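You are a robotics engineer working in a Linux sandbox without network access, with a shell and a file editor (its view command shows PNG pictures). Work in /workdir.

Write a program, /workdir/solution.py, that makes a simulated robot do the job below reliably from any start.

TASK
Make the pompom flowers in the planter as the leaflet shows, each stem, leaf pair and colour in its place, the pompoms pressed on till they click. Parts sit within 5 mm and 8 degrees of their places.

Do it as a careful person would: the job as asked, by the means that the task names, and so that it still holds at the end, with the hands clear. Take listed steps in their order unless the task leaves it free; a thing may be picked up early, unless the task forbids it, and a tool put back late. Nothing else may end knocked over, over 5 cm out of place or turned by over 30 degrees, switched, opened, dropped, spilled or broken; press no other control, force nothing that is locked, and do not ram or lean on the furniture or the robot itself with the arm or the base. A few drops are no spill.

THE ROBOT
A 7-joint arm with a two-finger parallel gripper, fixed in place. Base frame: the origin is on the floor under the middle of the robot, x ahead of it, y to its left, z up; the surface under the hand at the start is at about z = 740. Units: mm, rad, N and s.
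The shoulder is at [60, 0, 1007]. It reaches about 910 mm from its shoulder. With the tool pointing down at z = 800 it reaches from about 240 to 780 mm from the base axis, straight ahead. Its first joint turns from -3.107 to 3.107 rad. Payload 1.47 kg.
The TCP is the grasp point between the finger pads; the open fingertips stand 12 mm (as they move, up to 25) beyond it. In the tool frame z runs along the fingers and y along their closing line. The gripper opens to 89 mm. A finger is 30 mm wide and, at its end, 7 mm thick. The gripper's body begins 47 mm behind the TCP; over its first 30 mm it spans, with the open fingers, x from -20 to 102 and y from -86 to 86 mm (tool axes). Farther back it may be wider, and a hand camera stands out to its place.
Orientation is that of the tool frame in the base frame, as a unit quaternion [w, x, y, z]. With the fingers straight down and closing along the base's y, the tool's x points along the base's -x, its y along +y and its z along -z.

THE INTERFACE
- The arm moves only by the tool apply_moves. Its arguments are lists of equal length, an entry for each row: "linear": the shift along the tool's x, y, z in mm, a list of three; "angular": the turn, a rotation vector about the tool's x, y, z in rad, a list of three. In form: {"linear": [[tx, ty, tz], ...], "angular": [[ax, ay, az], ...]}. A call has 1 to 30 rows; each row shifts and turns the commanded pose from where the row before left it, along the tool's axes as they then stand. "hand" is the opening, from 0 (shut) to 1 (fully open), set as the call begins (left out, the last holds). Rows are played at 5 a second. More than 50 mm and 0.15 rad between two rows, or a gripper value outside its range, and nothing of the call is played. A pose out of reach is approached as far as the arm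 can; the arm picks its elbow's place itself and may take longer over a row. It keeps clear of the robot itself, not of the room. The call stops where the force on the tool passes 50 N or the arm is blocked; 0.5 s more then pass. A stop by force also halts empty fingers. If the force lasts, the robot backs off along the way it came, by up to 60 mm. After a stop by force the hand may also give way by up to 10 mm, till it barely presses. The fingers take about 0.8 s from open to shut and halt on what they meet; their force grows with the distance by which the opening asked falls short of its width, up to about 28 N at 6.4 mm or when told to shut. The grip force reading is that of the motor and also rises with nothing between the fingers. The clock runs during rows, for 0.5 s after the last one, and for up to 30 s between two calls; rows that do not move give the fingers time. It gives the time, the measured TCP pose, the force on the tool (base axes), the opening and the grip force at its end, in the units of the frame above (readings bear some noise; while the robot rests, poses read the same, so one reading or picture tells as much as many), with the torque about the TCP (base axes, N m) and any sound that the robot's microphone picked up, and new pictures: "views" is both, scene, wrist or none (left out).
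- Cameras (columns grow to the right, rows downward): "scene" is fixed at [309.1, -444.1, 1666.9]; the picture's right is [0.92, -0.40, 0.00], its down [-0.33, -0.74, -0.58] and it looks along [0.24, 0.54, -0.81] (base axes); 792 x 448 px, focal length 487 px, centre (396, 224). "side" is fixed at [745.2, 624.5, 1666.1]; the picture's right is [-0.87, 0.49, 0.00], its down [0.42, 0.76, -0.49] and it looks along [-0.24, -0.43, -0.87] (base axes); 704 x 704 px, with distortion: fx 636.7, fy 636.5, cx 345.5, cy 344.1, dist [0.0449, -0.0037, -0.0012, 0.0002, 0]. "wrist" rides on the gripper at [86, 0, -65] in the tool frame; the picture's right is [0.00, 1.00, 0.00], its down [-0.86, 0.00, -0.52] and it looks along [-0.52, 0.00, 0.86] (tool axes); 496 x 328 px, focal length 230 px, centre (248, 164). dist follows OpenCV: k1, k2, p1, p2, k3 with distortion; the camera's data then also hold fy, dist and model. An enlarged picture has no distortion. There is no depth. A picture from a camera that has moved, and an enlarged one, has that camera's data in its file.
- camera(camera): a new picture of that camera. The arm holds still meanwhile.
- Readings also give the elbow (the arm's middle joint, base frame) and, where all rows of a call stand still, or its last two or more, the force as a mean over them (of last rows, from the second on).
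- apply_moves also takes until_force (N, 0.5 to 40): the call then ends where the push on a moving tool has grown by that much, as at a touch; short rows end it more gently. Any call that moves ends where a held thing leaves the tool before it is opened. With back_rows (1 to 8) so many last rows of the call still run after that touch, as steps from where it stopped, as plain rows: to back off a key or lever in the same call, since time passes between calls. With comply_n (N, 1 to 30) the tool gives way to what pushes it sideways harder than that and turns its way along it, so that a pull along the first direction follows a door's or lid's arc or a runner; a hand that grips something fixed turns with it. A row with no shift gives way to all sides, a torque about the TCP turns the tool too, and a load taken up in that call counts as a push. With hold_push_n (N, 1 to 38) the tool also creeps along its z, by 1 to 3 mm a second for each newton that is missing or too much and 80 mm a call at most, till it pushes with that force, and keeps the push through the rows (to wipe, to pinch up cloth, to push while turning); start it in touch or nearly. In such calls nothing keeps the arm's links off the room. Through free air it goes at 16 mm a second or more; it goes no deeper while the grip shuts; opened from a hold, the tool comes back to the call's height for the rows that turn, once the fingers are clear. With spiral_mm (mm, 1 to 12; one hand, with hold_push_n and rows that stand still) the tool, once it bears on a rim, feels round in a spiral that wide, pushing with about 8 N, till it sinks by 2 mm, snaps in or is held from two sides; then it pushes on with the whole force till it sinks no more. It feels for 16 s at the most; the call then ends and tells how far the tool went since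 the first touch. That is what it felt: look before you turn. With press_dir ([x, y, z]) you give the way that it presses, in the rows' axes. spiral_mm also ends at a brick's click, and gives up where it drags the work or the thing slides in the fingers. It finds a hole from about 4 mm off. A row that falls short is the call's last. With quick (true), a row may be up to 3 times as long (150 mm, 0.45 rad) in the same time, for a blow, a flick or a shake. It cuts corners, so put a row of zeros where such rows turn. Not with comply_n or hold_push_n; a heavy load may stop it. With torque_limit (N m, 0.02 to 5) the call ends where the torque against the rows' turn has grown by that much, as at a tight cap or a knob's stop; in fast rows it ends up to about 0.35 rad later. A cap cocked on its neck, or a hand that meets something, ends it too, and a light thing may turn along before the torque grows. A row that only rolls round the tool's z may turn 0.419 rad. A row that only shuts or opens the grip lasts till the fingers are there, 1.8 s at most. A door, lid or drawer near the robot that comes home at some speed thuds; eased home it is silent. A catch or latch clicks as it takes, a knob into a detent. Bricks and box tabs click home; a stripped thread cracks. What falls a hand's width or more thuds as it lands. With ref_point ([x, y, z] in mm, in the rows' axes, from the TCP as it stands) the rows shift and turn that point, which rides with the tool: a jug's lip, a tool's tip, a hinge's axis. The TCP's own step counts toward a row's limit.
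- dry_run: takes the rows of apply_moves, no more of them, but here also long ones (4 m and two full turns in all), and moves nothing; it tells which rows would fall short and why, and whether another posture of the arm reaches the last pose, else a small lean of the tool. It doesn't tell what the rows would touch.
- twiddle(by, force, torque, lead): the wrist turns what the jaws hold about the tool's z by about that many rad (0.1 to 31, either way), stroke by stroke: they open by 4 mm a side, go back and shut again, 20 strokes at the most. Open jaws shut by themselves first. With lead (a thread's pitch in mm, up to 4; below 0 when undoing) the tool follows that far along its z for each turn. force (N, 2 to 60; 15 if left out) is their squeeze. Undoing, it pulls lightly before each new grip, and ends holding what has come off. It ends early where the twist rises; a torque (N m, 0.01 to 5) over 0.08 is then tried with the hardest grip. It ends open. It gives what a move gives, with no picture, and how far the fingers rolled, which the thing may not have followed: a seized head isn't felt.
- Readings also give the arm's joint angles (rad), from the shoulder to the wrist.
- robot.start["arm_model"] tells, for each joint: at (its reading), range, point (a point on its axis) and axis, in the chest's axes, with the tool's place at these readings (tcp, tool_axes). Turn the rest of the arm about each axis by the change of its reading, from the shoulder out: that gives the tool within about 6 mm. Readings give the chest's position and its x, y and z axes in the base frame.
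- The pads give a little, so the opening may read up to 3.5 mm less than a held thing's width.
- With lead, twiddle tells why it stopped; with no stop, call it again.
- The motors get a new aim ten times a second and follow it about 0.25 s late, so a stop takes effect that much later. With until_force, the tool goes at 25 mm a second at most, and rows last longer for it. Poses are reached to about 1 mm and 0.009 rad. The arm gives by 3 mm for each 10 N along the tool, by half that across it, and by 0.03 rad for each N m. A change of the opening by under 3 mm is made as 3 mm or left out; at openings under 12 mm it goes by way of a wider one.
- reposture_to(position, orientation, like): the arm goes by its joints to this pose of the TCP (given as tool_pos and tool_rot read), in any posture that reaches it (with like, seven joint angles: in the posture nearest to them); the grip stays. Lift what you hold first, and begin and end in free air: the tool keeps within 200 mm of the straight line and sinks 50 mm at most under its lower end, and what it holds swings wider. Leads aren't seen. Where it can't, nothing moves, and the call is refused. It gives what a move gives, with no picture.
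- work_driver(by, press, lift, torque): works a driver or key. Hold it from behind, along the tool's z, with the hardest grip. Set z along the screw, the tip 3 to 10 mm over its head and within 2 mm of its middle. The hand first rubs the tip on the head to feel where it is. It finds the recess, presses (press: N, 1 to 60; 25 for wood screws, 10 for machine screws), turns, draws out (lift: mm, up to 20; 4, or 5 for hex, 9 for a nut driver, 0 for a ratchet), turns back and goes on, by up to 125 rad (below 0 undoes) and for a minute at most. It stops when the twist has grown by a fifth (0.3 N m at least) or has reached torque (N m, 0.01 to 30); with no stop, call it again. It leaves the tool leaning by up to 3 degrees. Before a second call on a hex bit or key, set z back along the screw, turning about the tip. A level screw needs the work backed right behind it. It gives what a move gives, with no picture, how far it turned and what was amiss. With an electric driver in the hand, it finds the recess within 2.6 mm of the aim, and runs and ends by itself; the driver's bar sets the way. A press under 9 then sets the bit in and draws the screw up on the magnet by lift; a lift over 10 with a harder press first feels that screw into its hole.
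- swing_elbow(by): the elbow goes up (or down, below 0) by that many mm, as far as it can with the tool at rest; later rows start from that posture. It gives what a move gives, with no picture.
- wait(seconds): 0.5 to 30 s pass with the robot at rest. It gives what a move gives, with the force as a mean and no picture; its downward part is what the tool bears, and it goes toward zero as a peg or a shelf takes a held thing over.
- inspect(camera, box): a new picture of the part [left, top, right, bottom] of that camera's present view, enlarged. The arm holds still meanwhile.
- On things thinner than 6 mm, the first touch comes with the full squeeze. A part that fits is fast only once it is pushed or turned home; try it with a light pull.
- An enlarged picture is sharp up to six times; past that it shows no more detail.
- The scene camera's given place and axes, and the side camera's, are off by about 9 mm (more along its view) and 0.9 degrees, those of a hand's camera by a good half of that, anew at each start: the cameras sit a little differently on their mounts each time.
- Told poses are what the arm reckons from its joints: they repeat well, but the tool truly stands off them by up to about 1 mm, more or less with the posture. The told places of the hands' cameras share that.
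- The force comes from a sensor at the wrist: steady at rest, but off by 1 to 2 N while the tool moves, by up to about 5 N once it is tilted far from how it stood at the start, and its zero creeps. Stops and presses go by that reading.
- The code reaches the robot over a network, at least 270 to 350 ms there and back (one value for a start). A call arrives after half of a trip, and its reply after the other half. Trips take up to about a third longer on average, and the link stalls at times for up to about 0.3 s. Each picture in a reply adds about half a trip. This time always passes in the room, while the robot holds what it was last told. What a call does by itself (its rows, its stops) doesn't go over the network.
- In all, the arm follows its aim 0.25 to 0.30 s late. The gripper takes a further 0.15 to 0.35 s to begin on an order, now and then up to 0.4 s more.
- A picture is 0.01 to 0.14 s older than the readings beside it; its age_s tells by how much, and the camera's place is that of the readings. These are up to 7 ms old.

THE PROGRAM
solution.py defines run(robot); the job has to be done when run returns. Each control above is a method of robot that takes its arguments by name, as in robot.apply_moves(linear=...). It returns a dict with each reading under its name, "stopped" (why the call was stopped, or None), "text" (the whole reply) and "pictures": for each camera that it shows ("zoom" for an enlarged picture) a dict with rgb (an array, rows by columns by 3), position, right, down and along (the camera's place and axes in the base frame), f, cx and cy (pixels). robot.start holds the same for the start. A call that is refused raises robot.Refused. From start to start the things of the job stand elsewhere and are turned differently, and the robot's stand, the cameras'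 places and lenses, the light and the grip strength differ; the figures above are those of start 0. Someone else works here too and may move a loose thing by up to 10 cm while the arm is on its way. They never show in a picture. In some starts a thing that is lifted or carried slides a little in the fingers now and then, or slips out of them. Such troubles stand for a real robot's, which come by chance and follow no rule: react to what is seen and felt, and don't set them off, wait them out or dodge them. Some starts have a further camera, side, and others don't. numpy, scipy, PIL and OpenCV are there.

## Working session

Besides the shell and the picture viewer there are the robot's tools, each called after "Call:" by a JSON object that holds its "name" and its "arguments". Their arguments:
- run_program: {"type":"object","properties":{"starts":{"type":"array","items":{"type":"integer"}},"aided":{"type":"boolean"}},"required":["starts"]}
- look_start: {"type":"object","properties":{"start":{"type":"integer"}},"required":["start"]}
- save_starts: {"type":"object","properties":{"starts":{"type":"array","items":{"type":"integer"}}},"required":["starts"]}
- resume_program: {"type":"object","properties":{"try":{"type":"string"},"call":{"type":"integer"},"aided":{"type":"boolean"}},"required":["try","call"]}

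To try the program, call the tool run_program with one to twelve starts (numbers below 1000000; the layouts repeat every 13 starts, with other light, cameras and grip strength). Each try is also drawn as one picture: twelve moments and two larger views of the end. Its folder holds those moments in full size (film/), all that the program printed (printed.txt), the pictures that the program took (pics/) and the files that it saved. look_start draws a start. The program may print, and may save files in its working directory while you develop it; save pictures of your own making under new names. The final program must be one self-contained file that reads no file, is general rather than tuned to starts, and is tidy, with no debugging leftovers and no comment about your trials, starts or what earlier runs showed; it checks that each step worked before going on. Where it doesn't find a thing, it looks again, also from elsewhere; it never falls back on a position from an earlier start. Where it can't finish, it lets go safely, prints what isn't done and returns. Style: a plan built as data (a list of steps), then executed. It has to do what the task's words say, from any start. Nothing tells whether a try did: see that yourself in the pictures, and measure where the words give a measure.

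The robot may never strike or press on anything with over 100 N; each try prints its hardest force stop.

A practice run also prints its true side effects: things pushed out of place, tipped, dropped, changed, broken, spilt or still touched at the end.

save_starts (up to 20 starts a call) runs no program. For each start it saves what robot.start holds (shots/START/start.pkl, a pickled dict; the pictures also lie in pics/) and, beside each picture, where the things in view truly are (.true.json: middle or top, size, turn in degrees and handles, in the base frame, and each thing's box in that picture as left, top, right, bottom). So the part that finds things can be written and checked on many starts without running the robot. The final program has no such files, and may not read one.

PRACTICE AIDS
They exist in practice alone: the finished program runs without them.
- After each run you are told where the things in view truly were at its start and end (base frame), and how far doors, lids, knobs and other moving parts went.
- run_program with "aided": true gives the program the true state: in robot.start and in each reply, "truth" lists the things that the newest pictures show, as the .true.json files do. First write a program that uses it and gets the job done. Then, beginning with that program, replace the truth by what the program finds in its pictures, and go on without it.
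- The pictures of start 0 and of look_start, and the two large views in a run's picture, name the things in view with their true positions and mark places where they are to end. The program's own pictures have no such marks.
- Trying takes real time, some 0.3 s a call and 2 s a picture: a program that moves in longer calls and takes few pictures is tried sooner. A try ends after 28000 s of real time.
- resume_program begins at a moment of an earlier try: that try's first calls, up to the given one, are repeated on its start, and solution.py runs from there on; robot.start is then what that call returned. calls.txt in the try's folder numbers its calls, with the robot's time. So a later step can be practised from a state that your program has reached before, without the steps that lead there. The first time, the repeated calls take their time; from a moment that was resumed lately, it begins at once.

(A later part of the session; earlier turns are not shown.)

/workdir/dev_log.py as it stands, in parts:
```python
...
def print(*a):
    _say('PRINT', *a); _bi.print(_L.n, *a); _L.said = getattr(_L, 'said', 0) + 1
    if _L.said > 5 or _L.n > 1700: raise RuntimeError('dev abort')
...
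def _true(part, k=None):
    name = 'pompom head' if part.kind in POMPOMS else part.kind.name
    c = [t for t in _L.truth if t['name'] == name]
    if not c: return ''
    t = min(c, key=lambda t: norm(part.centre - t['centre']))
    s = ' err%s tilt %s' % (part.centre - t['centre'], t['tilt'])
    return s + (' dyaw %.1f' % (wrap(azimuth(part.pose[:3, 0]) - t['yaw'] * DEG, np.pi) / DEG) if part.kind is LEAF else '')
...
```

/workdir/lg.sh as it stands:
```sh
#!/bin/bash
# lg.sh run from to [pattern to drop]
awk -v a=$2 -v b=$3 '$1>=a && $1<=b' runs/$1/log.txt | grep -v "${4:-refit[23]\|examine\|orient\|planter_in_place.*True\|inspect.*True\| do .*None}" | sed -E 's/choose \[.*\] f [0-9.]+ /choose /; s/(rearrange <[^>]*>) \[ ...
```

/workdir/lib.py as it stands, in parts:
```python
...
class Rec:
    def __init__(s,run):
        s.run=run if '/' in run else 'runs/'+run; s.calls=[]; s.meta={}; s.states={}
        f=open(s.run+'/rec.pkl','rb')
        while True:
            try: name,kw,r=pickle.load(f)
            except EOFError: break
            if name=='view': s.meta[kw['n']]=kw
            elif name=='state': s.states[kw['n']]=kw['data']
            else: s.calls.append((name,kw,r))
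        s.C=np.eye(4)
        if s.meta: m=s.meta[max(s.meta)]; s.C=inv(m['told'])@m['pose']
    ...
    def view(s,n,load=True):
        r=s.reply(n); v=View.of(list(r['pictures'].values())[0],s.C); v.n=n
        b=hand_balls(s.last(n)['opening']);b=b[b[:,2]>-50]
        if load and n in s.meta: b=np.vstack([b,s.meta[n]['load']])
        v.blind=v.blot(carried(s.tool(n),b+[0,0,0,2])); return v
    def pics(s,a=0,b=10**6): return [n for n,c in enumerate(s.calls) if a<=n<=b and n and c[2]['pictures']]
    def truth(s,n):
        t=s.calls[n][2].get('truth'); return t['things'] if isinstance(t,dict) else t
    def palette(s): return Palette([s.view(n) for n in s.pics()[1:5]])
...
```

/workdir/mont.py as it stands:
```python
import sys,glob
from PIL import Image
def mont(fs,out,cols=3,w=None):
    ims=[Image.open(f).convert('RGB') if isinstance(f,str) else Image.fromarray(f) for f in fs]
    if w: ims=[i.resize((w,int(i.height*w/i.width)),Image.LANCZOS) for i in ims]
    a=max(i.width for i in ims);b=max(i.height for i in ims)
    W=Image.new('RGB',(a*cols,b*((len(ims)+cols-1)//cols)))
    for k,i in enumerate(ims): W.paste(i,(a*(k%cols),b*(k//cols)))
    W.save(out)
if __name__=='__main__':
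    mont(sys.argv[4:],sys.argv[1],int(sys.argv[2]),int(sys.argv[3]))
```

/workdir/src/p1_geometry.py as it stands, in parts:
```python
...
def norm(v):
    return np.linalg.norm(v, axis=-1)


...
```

```bash
cd /workdir && F='refit[23]\|examine\|planter_in\|inspect\|check_row\|survey\|free'; W=200 ./lg.sh 022_start4 325 351 "$F"; echo; W=200 ./lg.sh 022_start4 640 750 "$F" | head -40; echo;  W=200 ./lg.sh 022_start4 1240 1371 "$F" | head -70
```

```text
 334 723 == advance leaf pair@-1 
 341 736 locate leaf pair -> <leaf pair [469.8 264.9 748.5] tilt 90.4 yaw -154 err[ 0.8 0.9 -0.5] tilt 89 dyaw 0.4> (from 334)
 341 736 choose -> None (from 341)
 341 736 choose -> <grip w67 o84 cost 3.5 at [ 3.9 0. 28. ] axis [-71. 0. -71.]> (from 341)
 346 750 refit1 share 0.97 len 174 moved [-0.1 -0.1 0. ] turned [ 0.1 0.1 -0.2] <leaf pair [469.7 264.8 748.5] tilt 90.3 yaw -154 err[ 0.7 0.8 -0.5] tilt 89 dyaw 0.2>
 351 758 take <leaf pair [469.8 264.9 748.5] tilt 90.4 yaw -154 err[ 6.8 -97.1 -0.5] tilt 90 dyaw 4.4> <grip w67 o84 cost 3.5 at [ 3.9 0. 28. ] axis [-71. 0. -71.]> RAISED Trouble('the fingers missed 
 351 758 rearrange <leaf pair [469.8 264.9 748.5] tilt 90.4 yaw -154 err[ 6.8 -97.1 -0.5] tilt 90 dyaw 4.4> RAISED Trouble('the fingers missed the leaf pair')
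 351 758 PRINT leaf pair at hole 2: the fingers missed the leaf pair

 640 1418 take <orange pompom [ 336. -380.7 760.9] tilt 159.9 err[ 1. 0.3 -50.1] tilt 32> <grip w40 o58 cost 0.9 at [-14.1 0. -3.3] axis [71. 0. 71.]> -> None (from 629)
 643 1437 ! [ 327.9 -383.9 768.4] F [-0.6, 0.0, -0.2] op 41.6 touch
 646 1442 lay_down -> None (from 640)
 646 1442 rearrange <orange pompom [ 336. -380.7 760.9] tilt 159.9 err[-1. 3.3 -0.1] tilt 90> -> None (from 629)
 652 1458 orient <orange pompom [ 338.7 -382.9 761.2] tilt 130.4 err[1.7 1.1 0.2] tilt 90> [V648 V650 V652] -> None (from 652)
 652 1458 locate orange pompom -> <orange pompom [ 338.7 -382.9 761.2] tilt 130.4 err[1.7 1.1 0.2] tilt 90> (from 646)
 652 1458 choose -> None (from 652)
 652 1458 choose -> <grip w40 o58 cost 0.4 at [-17.3 0. 0.8] axis [87. 0. 50.]> (from 652)
 657 1471 refit1 share 0.96 len 135 moved [-0.6 -0.1 -0. ] turned [ 0. -0. 0.] <orange pompom [ 338.1 -383. 761.2] tilt 130.4 err[1.1 1. 0.2] tilt 90>
 659 1478 refit1 share 1.00 len 142 moved [ 0.1 -0.7 -0.1] turned [0. 0. 0.] <orange pompom [ 338.1 -383.7 761.1] tilt 130.4 err[1.1 0.3 0.1] tilt 90>
 665 1490 take <orange pompom [ 338.7 -382.9 761.2] tilt 130.4 err[ 1.7 0.1 -48.8] tilt 89> <grip w40 o58 cost 0.4 at [-17.3 0. 0.8] axis [87. 0. 50.]> -> None (from 652)
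 668 1507 ! [ 329.1 -381.8 770.5] F [-0.4, 0.4, -0.1] op 40.9 touch
 671 1512 lay_down -> None (from 665)
 671 1512 rearrange <orange pompom [ 338.7 -382.9 761.2] tilt 130.4 err[36.7 12.1 0.2] tilt 90> -> None (from 652)
 707 1600 orient <orange pompom [ 303.8 -394.4 761. ] tilt 143.7 err[ 1.8 0.6 -0. ] tilt 90> [V703 V705 V707] -> None (from 707)
 707 1600 locate orange pompom -> <orange pompom [ 303.8 -394.4 761. ] tilt 143.7 err[ 1.8 0.6 -0. ] tilt 90> (from 671, cpu 6.8)
 707 1600 choose -> None (from 707)
 707 1600 choose -> <grip w40 o58 cost 0.8 at [-17.3 0. 0.8] axis [87. 0. 50.]> (from 707)
 712 1613 refit1 share 1.00 len 145 moved [-0.1 -0.7 -0. ] turned [ 0. -0. 0.] <orange pompom [ 303.7 -395.1 761. ] tilt 143.7 err[ 1.7 -0.1 -0. ] tilt 90>
 718 1624 take <orange pompom [ 303.8 -394.4 761. ] tilt 143.7 err[ 0.8 0.6 -50. ] tilt 91> <grip w40 o58 cost 0.8 at [-17.3 0. 0.8] axis [87. 0. 50.]> -> None (from 707)
 721 1642 ! [ 329. -372.5 771.5] F [0.1, 0.1, -0.5] op 42.0 touch
 724 1647 lay_down -> None (from 718)
 724 1647 rearrange <orange pompom [ 303.8 -394.4 761. ] tilt 143.7 err[-32.2 -19.4 -0. ] tilt 60> -> None (from 707)
 730 1662 orient <orange pompom [ 337.8 -374.5 760.9] tilt 128.5 err[ 1.8 0.5 -0.1] tilt 60> [V726 V728 V730] -> None (from 730)
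 730 1662 locate orange pompom -> <orange pompom [ 337.8 -374.5 760.9] tilt 128.5 err[ 1.8 0.5 -0.1] tilt 60> (from 724)
 730 1662 choose -> None (from 730)
 730 1662 choose -> <grip w40 o58 cost 0.8 at [-19.3 0. 5.6] axis [97. 0. 26.]> (from 730)
 735 1676 refit1 share 1.00 len 145 moved [-0.3 -0.2 -0. ] turned [ 0. -0. 0.] <orange pompom [ 337.5 -374.6 760.8] tilt 128.5 err[ 1.5 0.4 -0.2] tilt 60>
 741 1687 take <orange pompom [ 337.8 -374.5 760.9] tilt 128.5 err[ 0.8 -0.5 -50.1] tilt 60> <grip w40 o58 cost 0.8 at [-19.3 0. 5.6] axis [97. 0. 26.]> -> None (from 730)
 744 1704 ! [ 330.8 -372.3 772.4] F [-0.4, -0.2, -0.3] op 41.3 touch
 747 1710 lay_down -> None (from 741)
 747 1710 rearrange <orange pompom [ 337.8 -374.5 760.9] tilt 128.5 err[7.8 0.5 0.9] tilt 0> -> None (from 730)
 747 1710 PRINT orange pompom at hole 5: the orange pompom can't be stood up

1241 2997 == advance orange pompom@2 
1247 3010 orient <orange pompom [ 339.6 -365.2 761.7] tilt 139.5 err[1.6 0.8 0.7] tilt 33> [V1243 V1245 V1247] -> None (from 1247)
1247 3010 locate orange pompom -> <orange pompom [ 339.6 -365.2 761.7] tilt 139.5 err[1.6 0.8 0.7] tilt 33> (from 1241)
1247 3010 choose -> None (from 1247)
1247 3010 choose -> <grip w40 o58 cost 0.7 at [-17.3 0. 0.8] axis [87. 0. 50.]> (from 1247)
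1252 3023 refit1 share 1.00 len 142 moved [-0.3 -0.5 -0. ] turned [ 0. -0. 0.] <orange pompom [ 339.3 -365.7 761.6] tilt 139.5 err[1.3 0.3 0.6] tilt 33>
1258 3034 take <orange pompom [ 339.6 -365.2 761.7] tilt 139.5 err[ 1.6 0.8 -49.3] tilt 33> <grip w40 o58 cost 0.7 at [-17.3 0. 0.8] axis [87. 0. 50.]> -> None (from 1247)
1261 3051 ! [ 329.5 -423.7 771.5] F [-0.8, -0.2, 0.5] op 41.3 touch
1264 3056 lay_down -> None (from 1258)
1264 3056 rearrange <orange pompom [ 339.6 -365.2 761.7] tilt 139.5 err[ 3.6 51.8 0.7] tilt 33> -> None (from 1247)
1291 3170 orient <orange pompom [ 337. -416.6 761.2] tilt 0.0 err[1. 0.4 0.2] tilt 33> [V1267 V1269 V1271] -> None (from 1271)
1291 3170 locate orange pompom -> <orange pompom [ 337. -416.6 761.2] tilt 0.0 err[1. 0.4 0.2] tilt 33> (from 1264, cpu 1.4)
1291 3170 choose -> <grip w40 o58 cost 0.7 at [ 0. -0. 26.8] axis [ -0. -0. -100.]> (from 1291)
1297 3187 refit1 share 1.00 len 148 moved [-0.4 -0.5 -0. ] turned [0. 0. 0.] <orange pompom [ 336.6 -417.1 761.2] tilt 0.0 err[ 0.6 -0.1 0.2] tilt 33>
1299 3192 refit1 share 1.00 len 142 moved [ 0. -0.1 -0. ] turned [ 0. 0. -0.] <orange pompom [ 336.6 -417.2 761.2] tilt 0.0 err[ 0.6 -0.2 0.2] tilt 33>
1305 3204 take <orange pompom [ 337. -416.6 761.2] tilt 0.0 err[ 1. 0.4 -49.8] tilt 33> <grip w40 o58 cost 0.7 at [ 0. -0. 26.8] axis [ -0. -0. -100.]> -> None (from 1291)
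1309 3210 refit1 share 1.00 len 90 moved [ 0. -0. -0.6] turned [-0. 0. -0.] <orange pompom [ 370.4 -172. 947.6] tilt 0.1 err[ 0.4 0. -0.4] tilt 33>
1309 3210 refit1 share 0.83 len 72 moved [ 0. -0.4 -0. ] turned [0.3 0.1 0. ] <medium stem [ 370.6 -172.1 827.5] tilt 0.3 err[0.6 0.9 0.5] tilt 0>
1309 3210 aim orange pompom@2 V1309 -> [[ 370.7 -172.4 888.6] [ 0. -0. 1.]] (from 1309)
1313 3217 ! [ 371.8 -172.7 915.1] F [-0.7, 0.1, 0.8] op 41.6 touch
1314 3218 ! [ 371.8 -173.3 914.4] F [-0.6, 0.2, 0.4] op 41.3 touch
1314 3218 lower [ 370.7 -172.4 888.6] [ 0. -0. 1.] 13.70 -> 0.91 (from 1309)
1317 3222 refit1 share 1.00 len 90 moved [ 0. -0. -0.4] turned [-0. 0. -0.] <orange pompom [ 370.7 -171.5 949.4] tilt 0.1 err[ 0.7 0.5 -0.6] tilt 35>
1317 3222 refit1 share 0.77 len 72 moved [ 0.1 -0.3 -0. ] turned [0.2 0.1 0. ] <medium stem [ 370.7 -171.9 827.5] tilt 0.3 err[0.7 1.1 0.5] tilt 0>
1317 3222 aim orange pompom@2 V1317 -> [[ 370.8 -172.2 888.6] [ 0. -0. 1.]] (from 1317)
1321 3229 ! [ 371.5 -173.7 914.3] F [-0.6, -0.1, 0.8] op 41.3 touch
1322 3231 ! [ 371.9 -174.4 914.4] F [-0.8, -0.2, 0.8] op 41.3 touch
1322 3231 lower [ 370.8 -172.2 888.6] [ 0. -0. 1.] 13.70 -> 0.31 (from 1317)
1325 3235 refit1 share 0.97 len 92 moved [0. 0.1 0.3] turned [-0. -0. -0.] <orange pompom [ 371. -171.3 948.7] tilt 0.2 err[-0. 0.7 -0.3] tilt 35>
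1325 3235 refit1 share 0.70 len 70 moved [-0.1 -0.3 -0. ] turned [ 0.3 -0. -0. ] <medium stem [ 370.5 -171.9 827.5] tilt 0.3 err[0.5 1.1 0.5] tilt 0>
1325 3235 aim orange pompom@2 V1325 -> [[ 370.4 -172.3 888.6] [-0. -0. 1.]] (from 1325)
1329 3241 ! [ 372.6 -173.5 914.3] F [-0.8, -0.2, 0.8] op 41.3 touch
1330 3243 ! [ 373.2 -174. 914.3] F [-0.5, 0.1, 0.2] op 41.3 touch
1330 3243 lower [ 371.9 -173. 888.6] [-0. -0. 1.] 13.70 -> -0.11 (from 1325)
1333 3247 refit1 share 0.97 len 88 moved [0. 0.1 0.4] turned [-0. -0. -0.] <orange pompom [ 370.6 -171.6 948.3] tilt 0.2 err[-0.4 0.4 -0.7] tilt 36>
1333 3247 refit1 share 0.72 len 70 moved [-0.2 -0.3 -0. ] turned [0.1 0. 0. ] <medium stem [ 370.4 -171.9 827.5] tilt 0.1 err[0.4 1.1 0.5] tilt 0>
1333 3247 aim orange pompom@2 V1333 -> [[ 370.4 -172. 888.6] [ 0. -0. 1.]] (from 1333)
1337 3253 ! [ 369.2 -172.8 914.4] F [-0.5, 0.3, 0.4] op 41.3 touch
1338 3255 ! [ 370.4 -173. 914.1] F [-0.4, 0.1, 1.1] op 41.3 touch
1338 3255 lower [ 369. -171.3 888.6] [ 0. -0. 1.] 13.70 -> 0.58 (from 1333)
1341 3259 refit1 share 1.00 len 92 moved [-0. 0.1 0.6] turned [-0. -0. 0.] <orange pompom [ 370.4 -171.4 949. ] tilt 0.2 err[ 0.4 0.6 -0. ] tilt 36>
1341 3259 refit1 share 0.85 len 70 moved [ 0.1 -0.3 -0. ] turned [0.4 0.1 0. ] <medium stem [ 370.7 -172. 827.5] tilt 0.4 err[0.7 1. 0.5] tilt 0>
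1341 3259 aim orange pompom@2 V1341 -> [[ 370.8 -172.4 888.6] [ 0. -0. 1.]] (from 1341)
1345 3265 ! [ 371.3 -174.2 914.4] F [-0.5, -0.1, 0.5] op 41.3 touch
1346 3267 ! [ 371.4 -175.3 914. ] F [-0.8, -0.1, 0.9] op 41.3 touch
1346 3267 lower [ 370.2 -173.8 888.6] [ 0. -0. 1.] 13.70 -> 0.41 (from 1341)
1349 3271 refit1 share 1.00 len 90 moved [-0. -0.1 0.5] turned [-0. -0. -0.] <orange pompom [ 370.4 -172. 948.3] tilt 0.0 err[ 0.4 1. -0.7] tilt 36>
1349 3271 refit1 share 0.79 len 72 moved [ 0. -0.4 -0. ] turned [ 0.3 0.1 -0. ] <medium stem [ 370.6 -172.1 827.5] tilt 0.3 err[0.6 0.9 0.5] tilt 0>
1349 3271 aim orange pompom@2 V1349 -> [[ 370.8 -172.4 888.6] [ 0. -0. 1.]] (from 1349)
1353 3278 ! [ 372.5 -171.6 914.3] F [-0.5, 0.0, 0.7] op 41.3 touch
1354 3279 ! [ 372.4 -172.4 914.3] F [-0.5, 0.1, 1.2] op 41.3 touch
1354 3279 lower [ 371.5 -171. 888.6] [ 0. -0. 1.] 13.70 -> 0.27 (from 1349)
1357 3283 refit1 share 0.97 len 90 moved [-0. 0. 0.7] turned [-0. -0. 0.] <orange pompom [ 371.5 -171.2 948.4] tilt 0.2 err[ 0.5 0.8 -0.6] tilt 36>
1357 3283 refit1 share 0.83 len 70 moved [ 0. -0.5 -0. ] turned [0.2 0.2 0. ] <medium stem [ 370.6 -172.2 827.5] tilt 0.3 err[0.6 0.8 0.5] tilt 0>
1357 3283 aim orange pompom@2 V1357 -> [[ 370.8 -172.4 888.6] [ 0. -0. 1.]] (from 1357)
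1361 3290 ! [ 374.7 -174.7 914. ] F [-0.8, -0.2, 0.4] op 41.3 touch
1362 3292 ! [ 374.4 -174.8 913.9] F [-0.2, 0.0, 0.9] op 41.3 touch
1362 3292 lower [ 373.7 -173.8 888.6] [ 0. -0. 1.] 13.70 -> 0.70 (from 1357)
1365 3296 refit1 share 0.97 len 92 moved [-0.1 -0.2 0.4] turned [-0. -0. -0.] <orange pompom [ 370. -171.6 948.3] tilt 0.1 err[-0. 0.4 -0.7] tilt 36>
1365 3296 refit1 share 0.79 len 70 moved [-0.2 -0.4 -0. ] turned [ 0.2 -0. -0. ] <medium stem [ 370.4 -172. 827.5] tilt 0.2 err[0.4 1. 0.5] tilt 0>
1365 3296 aim orange pompom@2 V1365 -> [[ 370.3 -172.3 888.6] [-0. -0. 1.]] (from 1365)
1369 3302 ! [ 368.5 -171.4 914.1] F [-0.6, -0.2, 0.1] op 41.3 touch
1370 3304 ! [ 368.9 -172.3 914. ] F [-0.7, -0.1, 0.7] op 41.3 touch
1370 3304 lower [ 367.5 -170.9 888.6] [-0. -0. 1.] 13.70 -> 0.70 (from 1365)
1371 3306 PRINT orange pompom at hole 5: the orange pompom doesn't go on
1371 3306 Traceback (most recent call last):
```

```bash
cd /workdir && cat > t33.py <<'E'
# dataset of pompom close-ups with truth
exec(open('lib.py').read())
import re
out=[]
for run in sorted(glob.glob('runs/02[2-9]_start*')+glob.glob('runs/018_start*')):
    if not os.path.exists(run+'/rec.pkl'): continue
    L=open(run+'/log.txt').read().splitlines()
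    if not any(' orient ' in l for l in L): continue
    R=Rec(run);pal=R.palette()
    for l in L:
        m=re.match(r'\s*(\d+)\s+\d+ orient <(\w+) pompom \[(.*?)\] tilt ([\d.]+) err\[.*?\] tilt (\d+)> \[(.*?)\]',l)
        if not m: continue
        n=int(m[1]);c=np.array(m[3].split(),float);ns=[int(x[1:]) for x in m[6].split()];ns=ns+R.pics(ns[-1]+1,n)
        t=min([t for t in R.truth(ns[0]) if t['name']=='pompom head'],key=lambda t:norm(c-t['centre']))
        V=[R.view(k) for k in ns]
        for v in V: v.__dict__.pop('smooth',None)
        out.append(dict(run=run[5:],n=n,colour=m[2],centre=c,est=float(m[4]),tilt=int(m[5]),truth=t,chroma=pal.table_chroma,views=[dict(rgb=v.rgb,told=v.told,f=v.f,centre=v.centre,pose=v.pose) for v in V]))
pickle.dump(out,open('pomp.pkl','wb'))
for i,d in enumerate(out): print(i,d['run'][1:].replace('_start','/'),d['colour'][:3],len(d['views']),'%d>%d'%(d['tilt'],d['est']),'%.1f'%d['centre'][2],end=' | ')
E
python t33.py 2>&1 | cut -c1-6000 | head
```

```text
0 18/0 blu 3 0>0 766.4 | 1 18/0 yel 3 0>0 765.9 | 2 18/0 ora 3 0>0 766.4 | 3 18/0 pin 3 0>0 765.8 | 4 18/0 red 3 0>0 766.4 | 5 18/10 blu 3 0>0 766.2 | 6 18/10 yel 3 0>0 766.2 | 7 18/10 ora 3 0>0 766.3 | 8 18/12 blu 3 0>0 766.7 | 9 18/12 yel 3 0>0 766.5 | 10 18/12 yel 3 0>0 759.5 | 11 18/3 blu 3 0>0 766.3 | 12 18/3 yel 3 0>0 766.4 | 13 22/1 blu 3 0>0 766.3 | 14 22/1 yel 3 0>0 765.9 | 15 22/1 ora 3 0>0 765.5 | 16 22/1 pin 3 0>0 766.2 | 17 22/1 red 3 0>0 765.8 | 18 22/1 red 3 147>147 760.0 | 19 22/1 red 3 90>96 759.9 | 20 22/1 red 4 59>63 760.6 | 21 22/1 red 3 0>0 759.9 | 22 22/11 blu 3 0>0 766.5 | 23 22/11 yel 3 180>179 760.0 | 24 22/11 yel 6 90>91 760.4 | 25 22/11 yel 3 0>0 760.2 | 26 22/11 ora 3 0>0 766.8 | 27 22/11 pin 3 0>0 766.5 | 28 22/11 red 3 0>0 766.2 | 29 22/2 blu 3 0>0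 767.3 | 30 22/2 yel 3 0>0 766.7 | 31 22/2 ora 3 0>0 766.6 | 32 22/2 pin 3 59>0 766.8 | 33 22/2 pin 3 91>98 760.0 | 34 22/4 blu 3 0>0 766.9 | 35 22/4 yel 3 0>0 766.8 | 36 22/4 ora 3 0>128 766.1 | 37 22/4 ora 3 33>159 760.9 | 38 22/4 ora 3 90>130 761.2 | 39 22/4 ora 3 90>143 761.0 | 40 22/4 ora 3 60>128 760.9 | 41 22/4 ora 3 0>148 760.5 | 42 22/4 ora 3 59>131 761.1 | 43 22/4 ora 3 59>144 761.0 | 44 22/4 ora 3 59>142 760.8 | 45 22/4 ora 3 33>134 761.2 | 46 22/4 ora 3 59>141 760.8 | 47 22/4 ora 3 59>120 761.5 | 48 22/4 ora 3 91>97 760.1 | 49 22/4 ora 3 0>144 760.7 | 50 22/4 ora 3 59>134 761.0 | 51 22/4 ora 3 91>97 759.6 | 52 22/4 ora 3 0>143 760.2 | 53 22/4 ora 3 59>146 761.0 | 54 22/4 ora 3 90>141 760.9 | 55 22/4 ora 3 59>145 760.7 | 56 22/4 ora 3 33>139 761.7 | 57 22/4 ora 9 33>0 761.2 | 58 22/8 blu 5 59>60 760.9 | 59 22/8 blu 3 0>0 760.6 | 60 22/8 yel 3 147>150 760.8 | 61 22/8 yel 5 91>94 760.0 | 62 22/8 yel 3 0>0 760.4 | 63 22/8 ora 7 59>59 760.6 | 64 22/8 ora 3 33>0 760.5 | 65 22/8 ora 9 0>0 759.9 | 66 22/8 pin 3 0>0 766.6 | 67 22/8 red 3 90>94 760.9 | 68 22/8 red 3 0>0 760.3 | 69 22/9 blu 3 0>0 766.2 | 70 22/9 yel 3 0>0 766.1 | 71 22/9 ora 3 0>0 766.2 | 72 22/9 pin 3 90>95 760.9 | 73 22/9 pin 3 0>0 760.5 | 74 22/9 red 2 180>179 760.5 | 75 22/9 red 3 90>93 760.6 | 76 22/9 red 3 0>0 759.2 | 
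```

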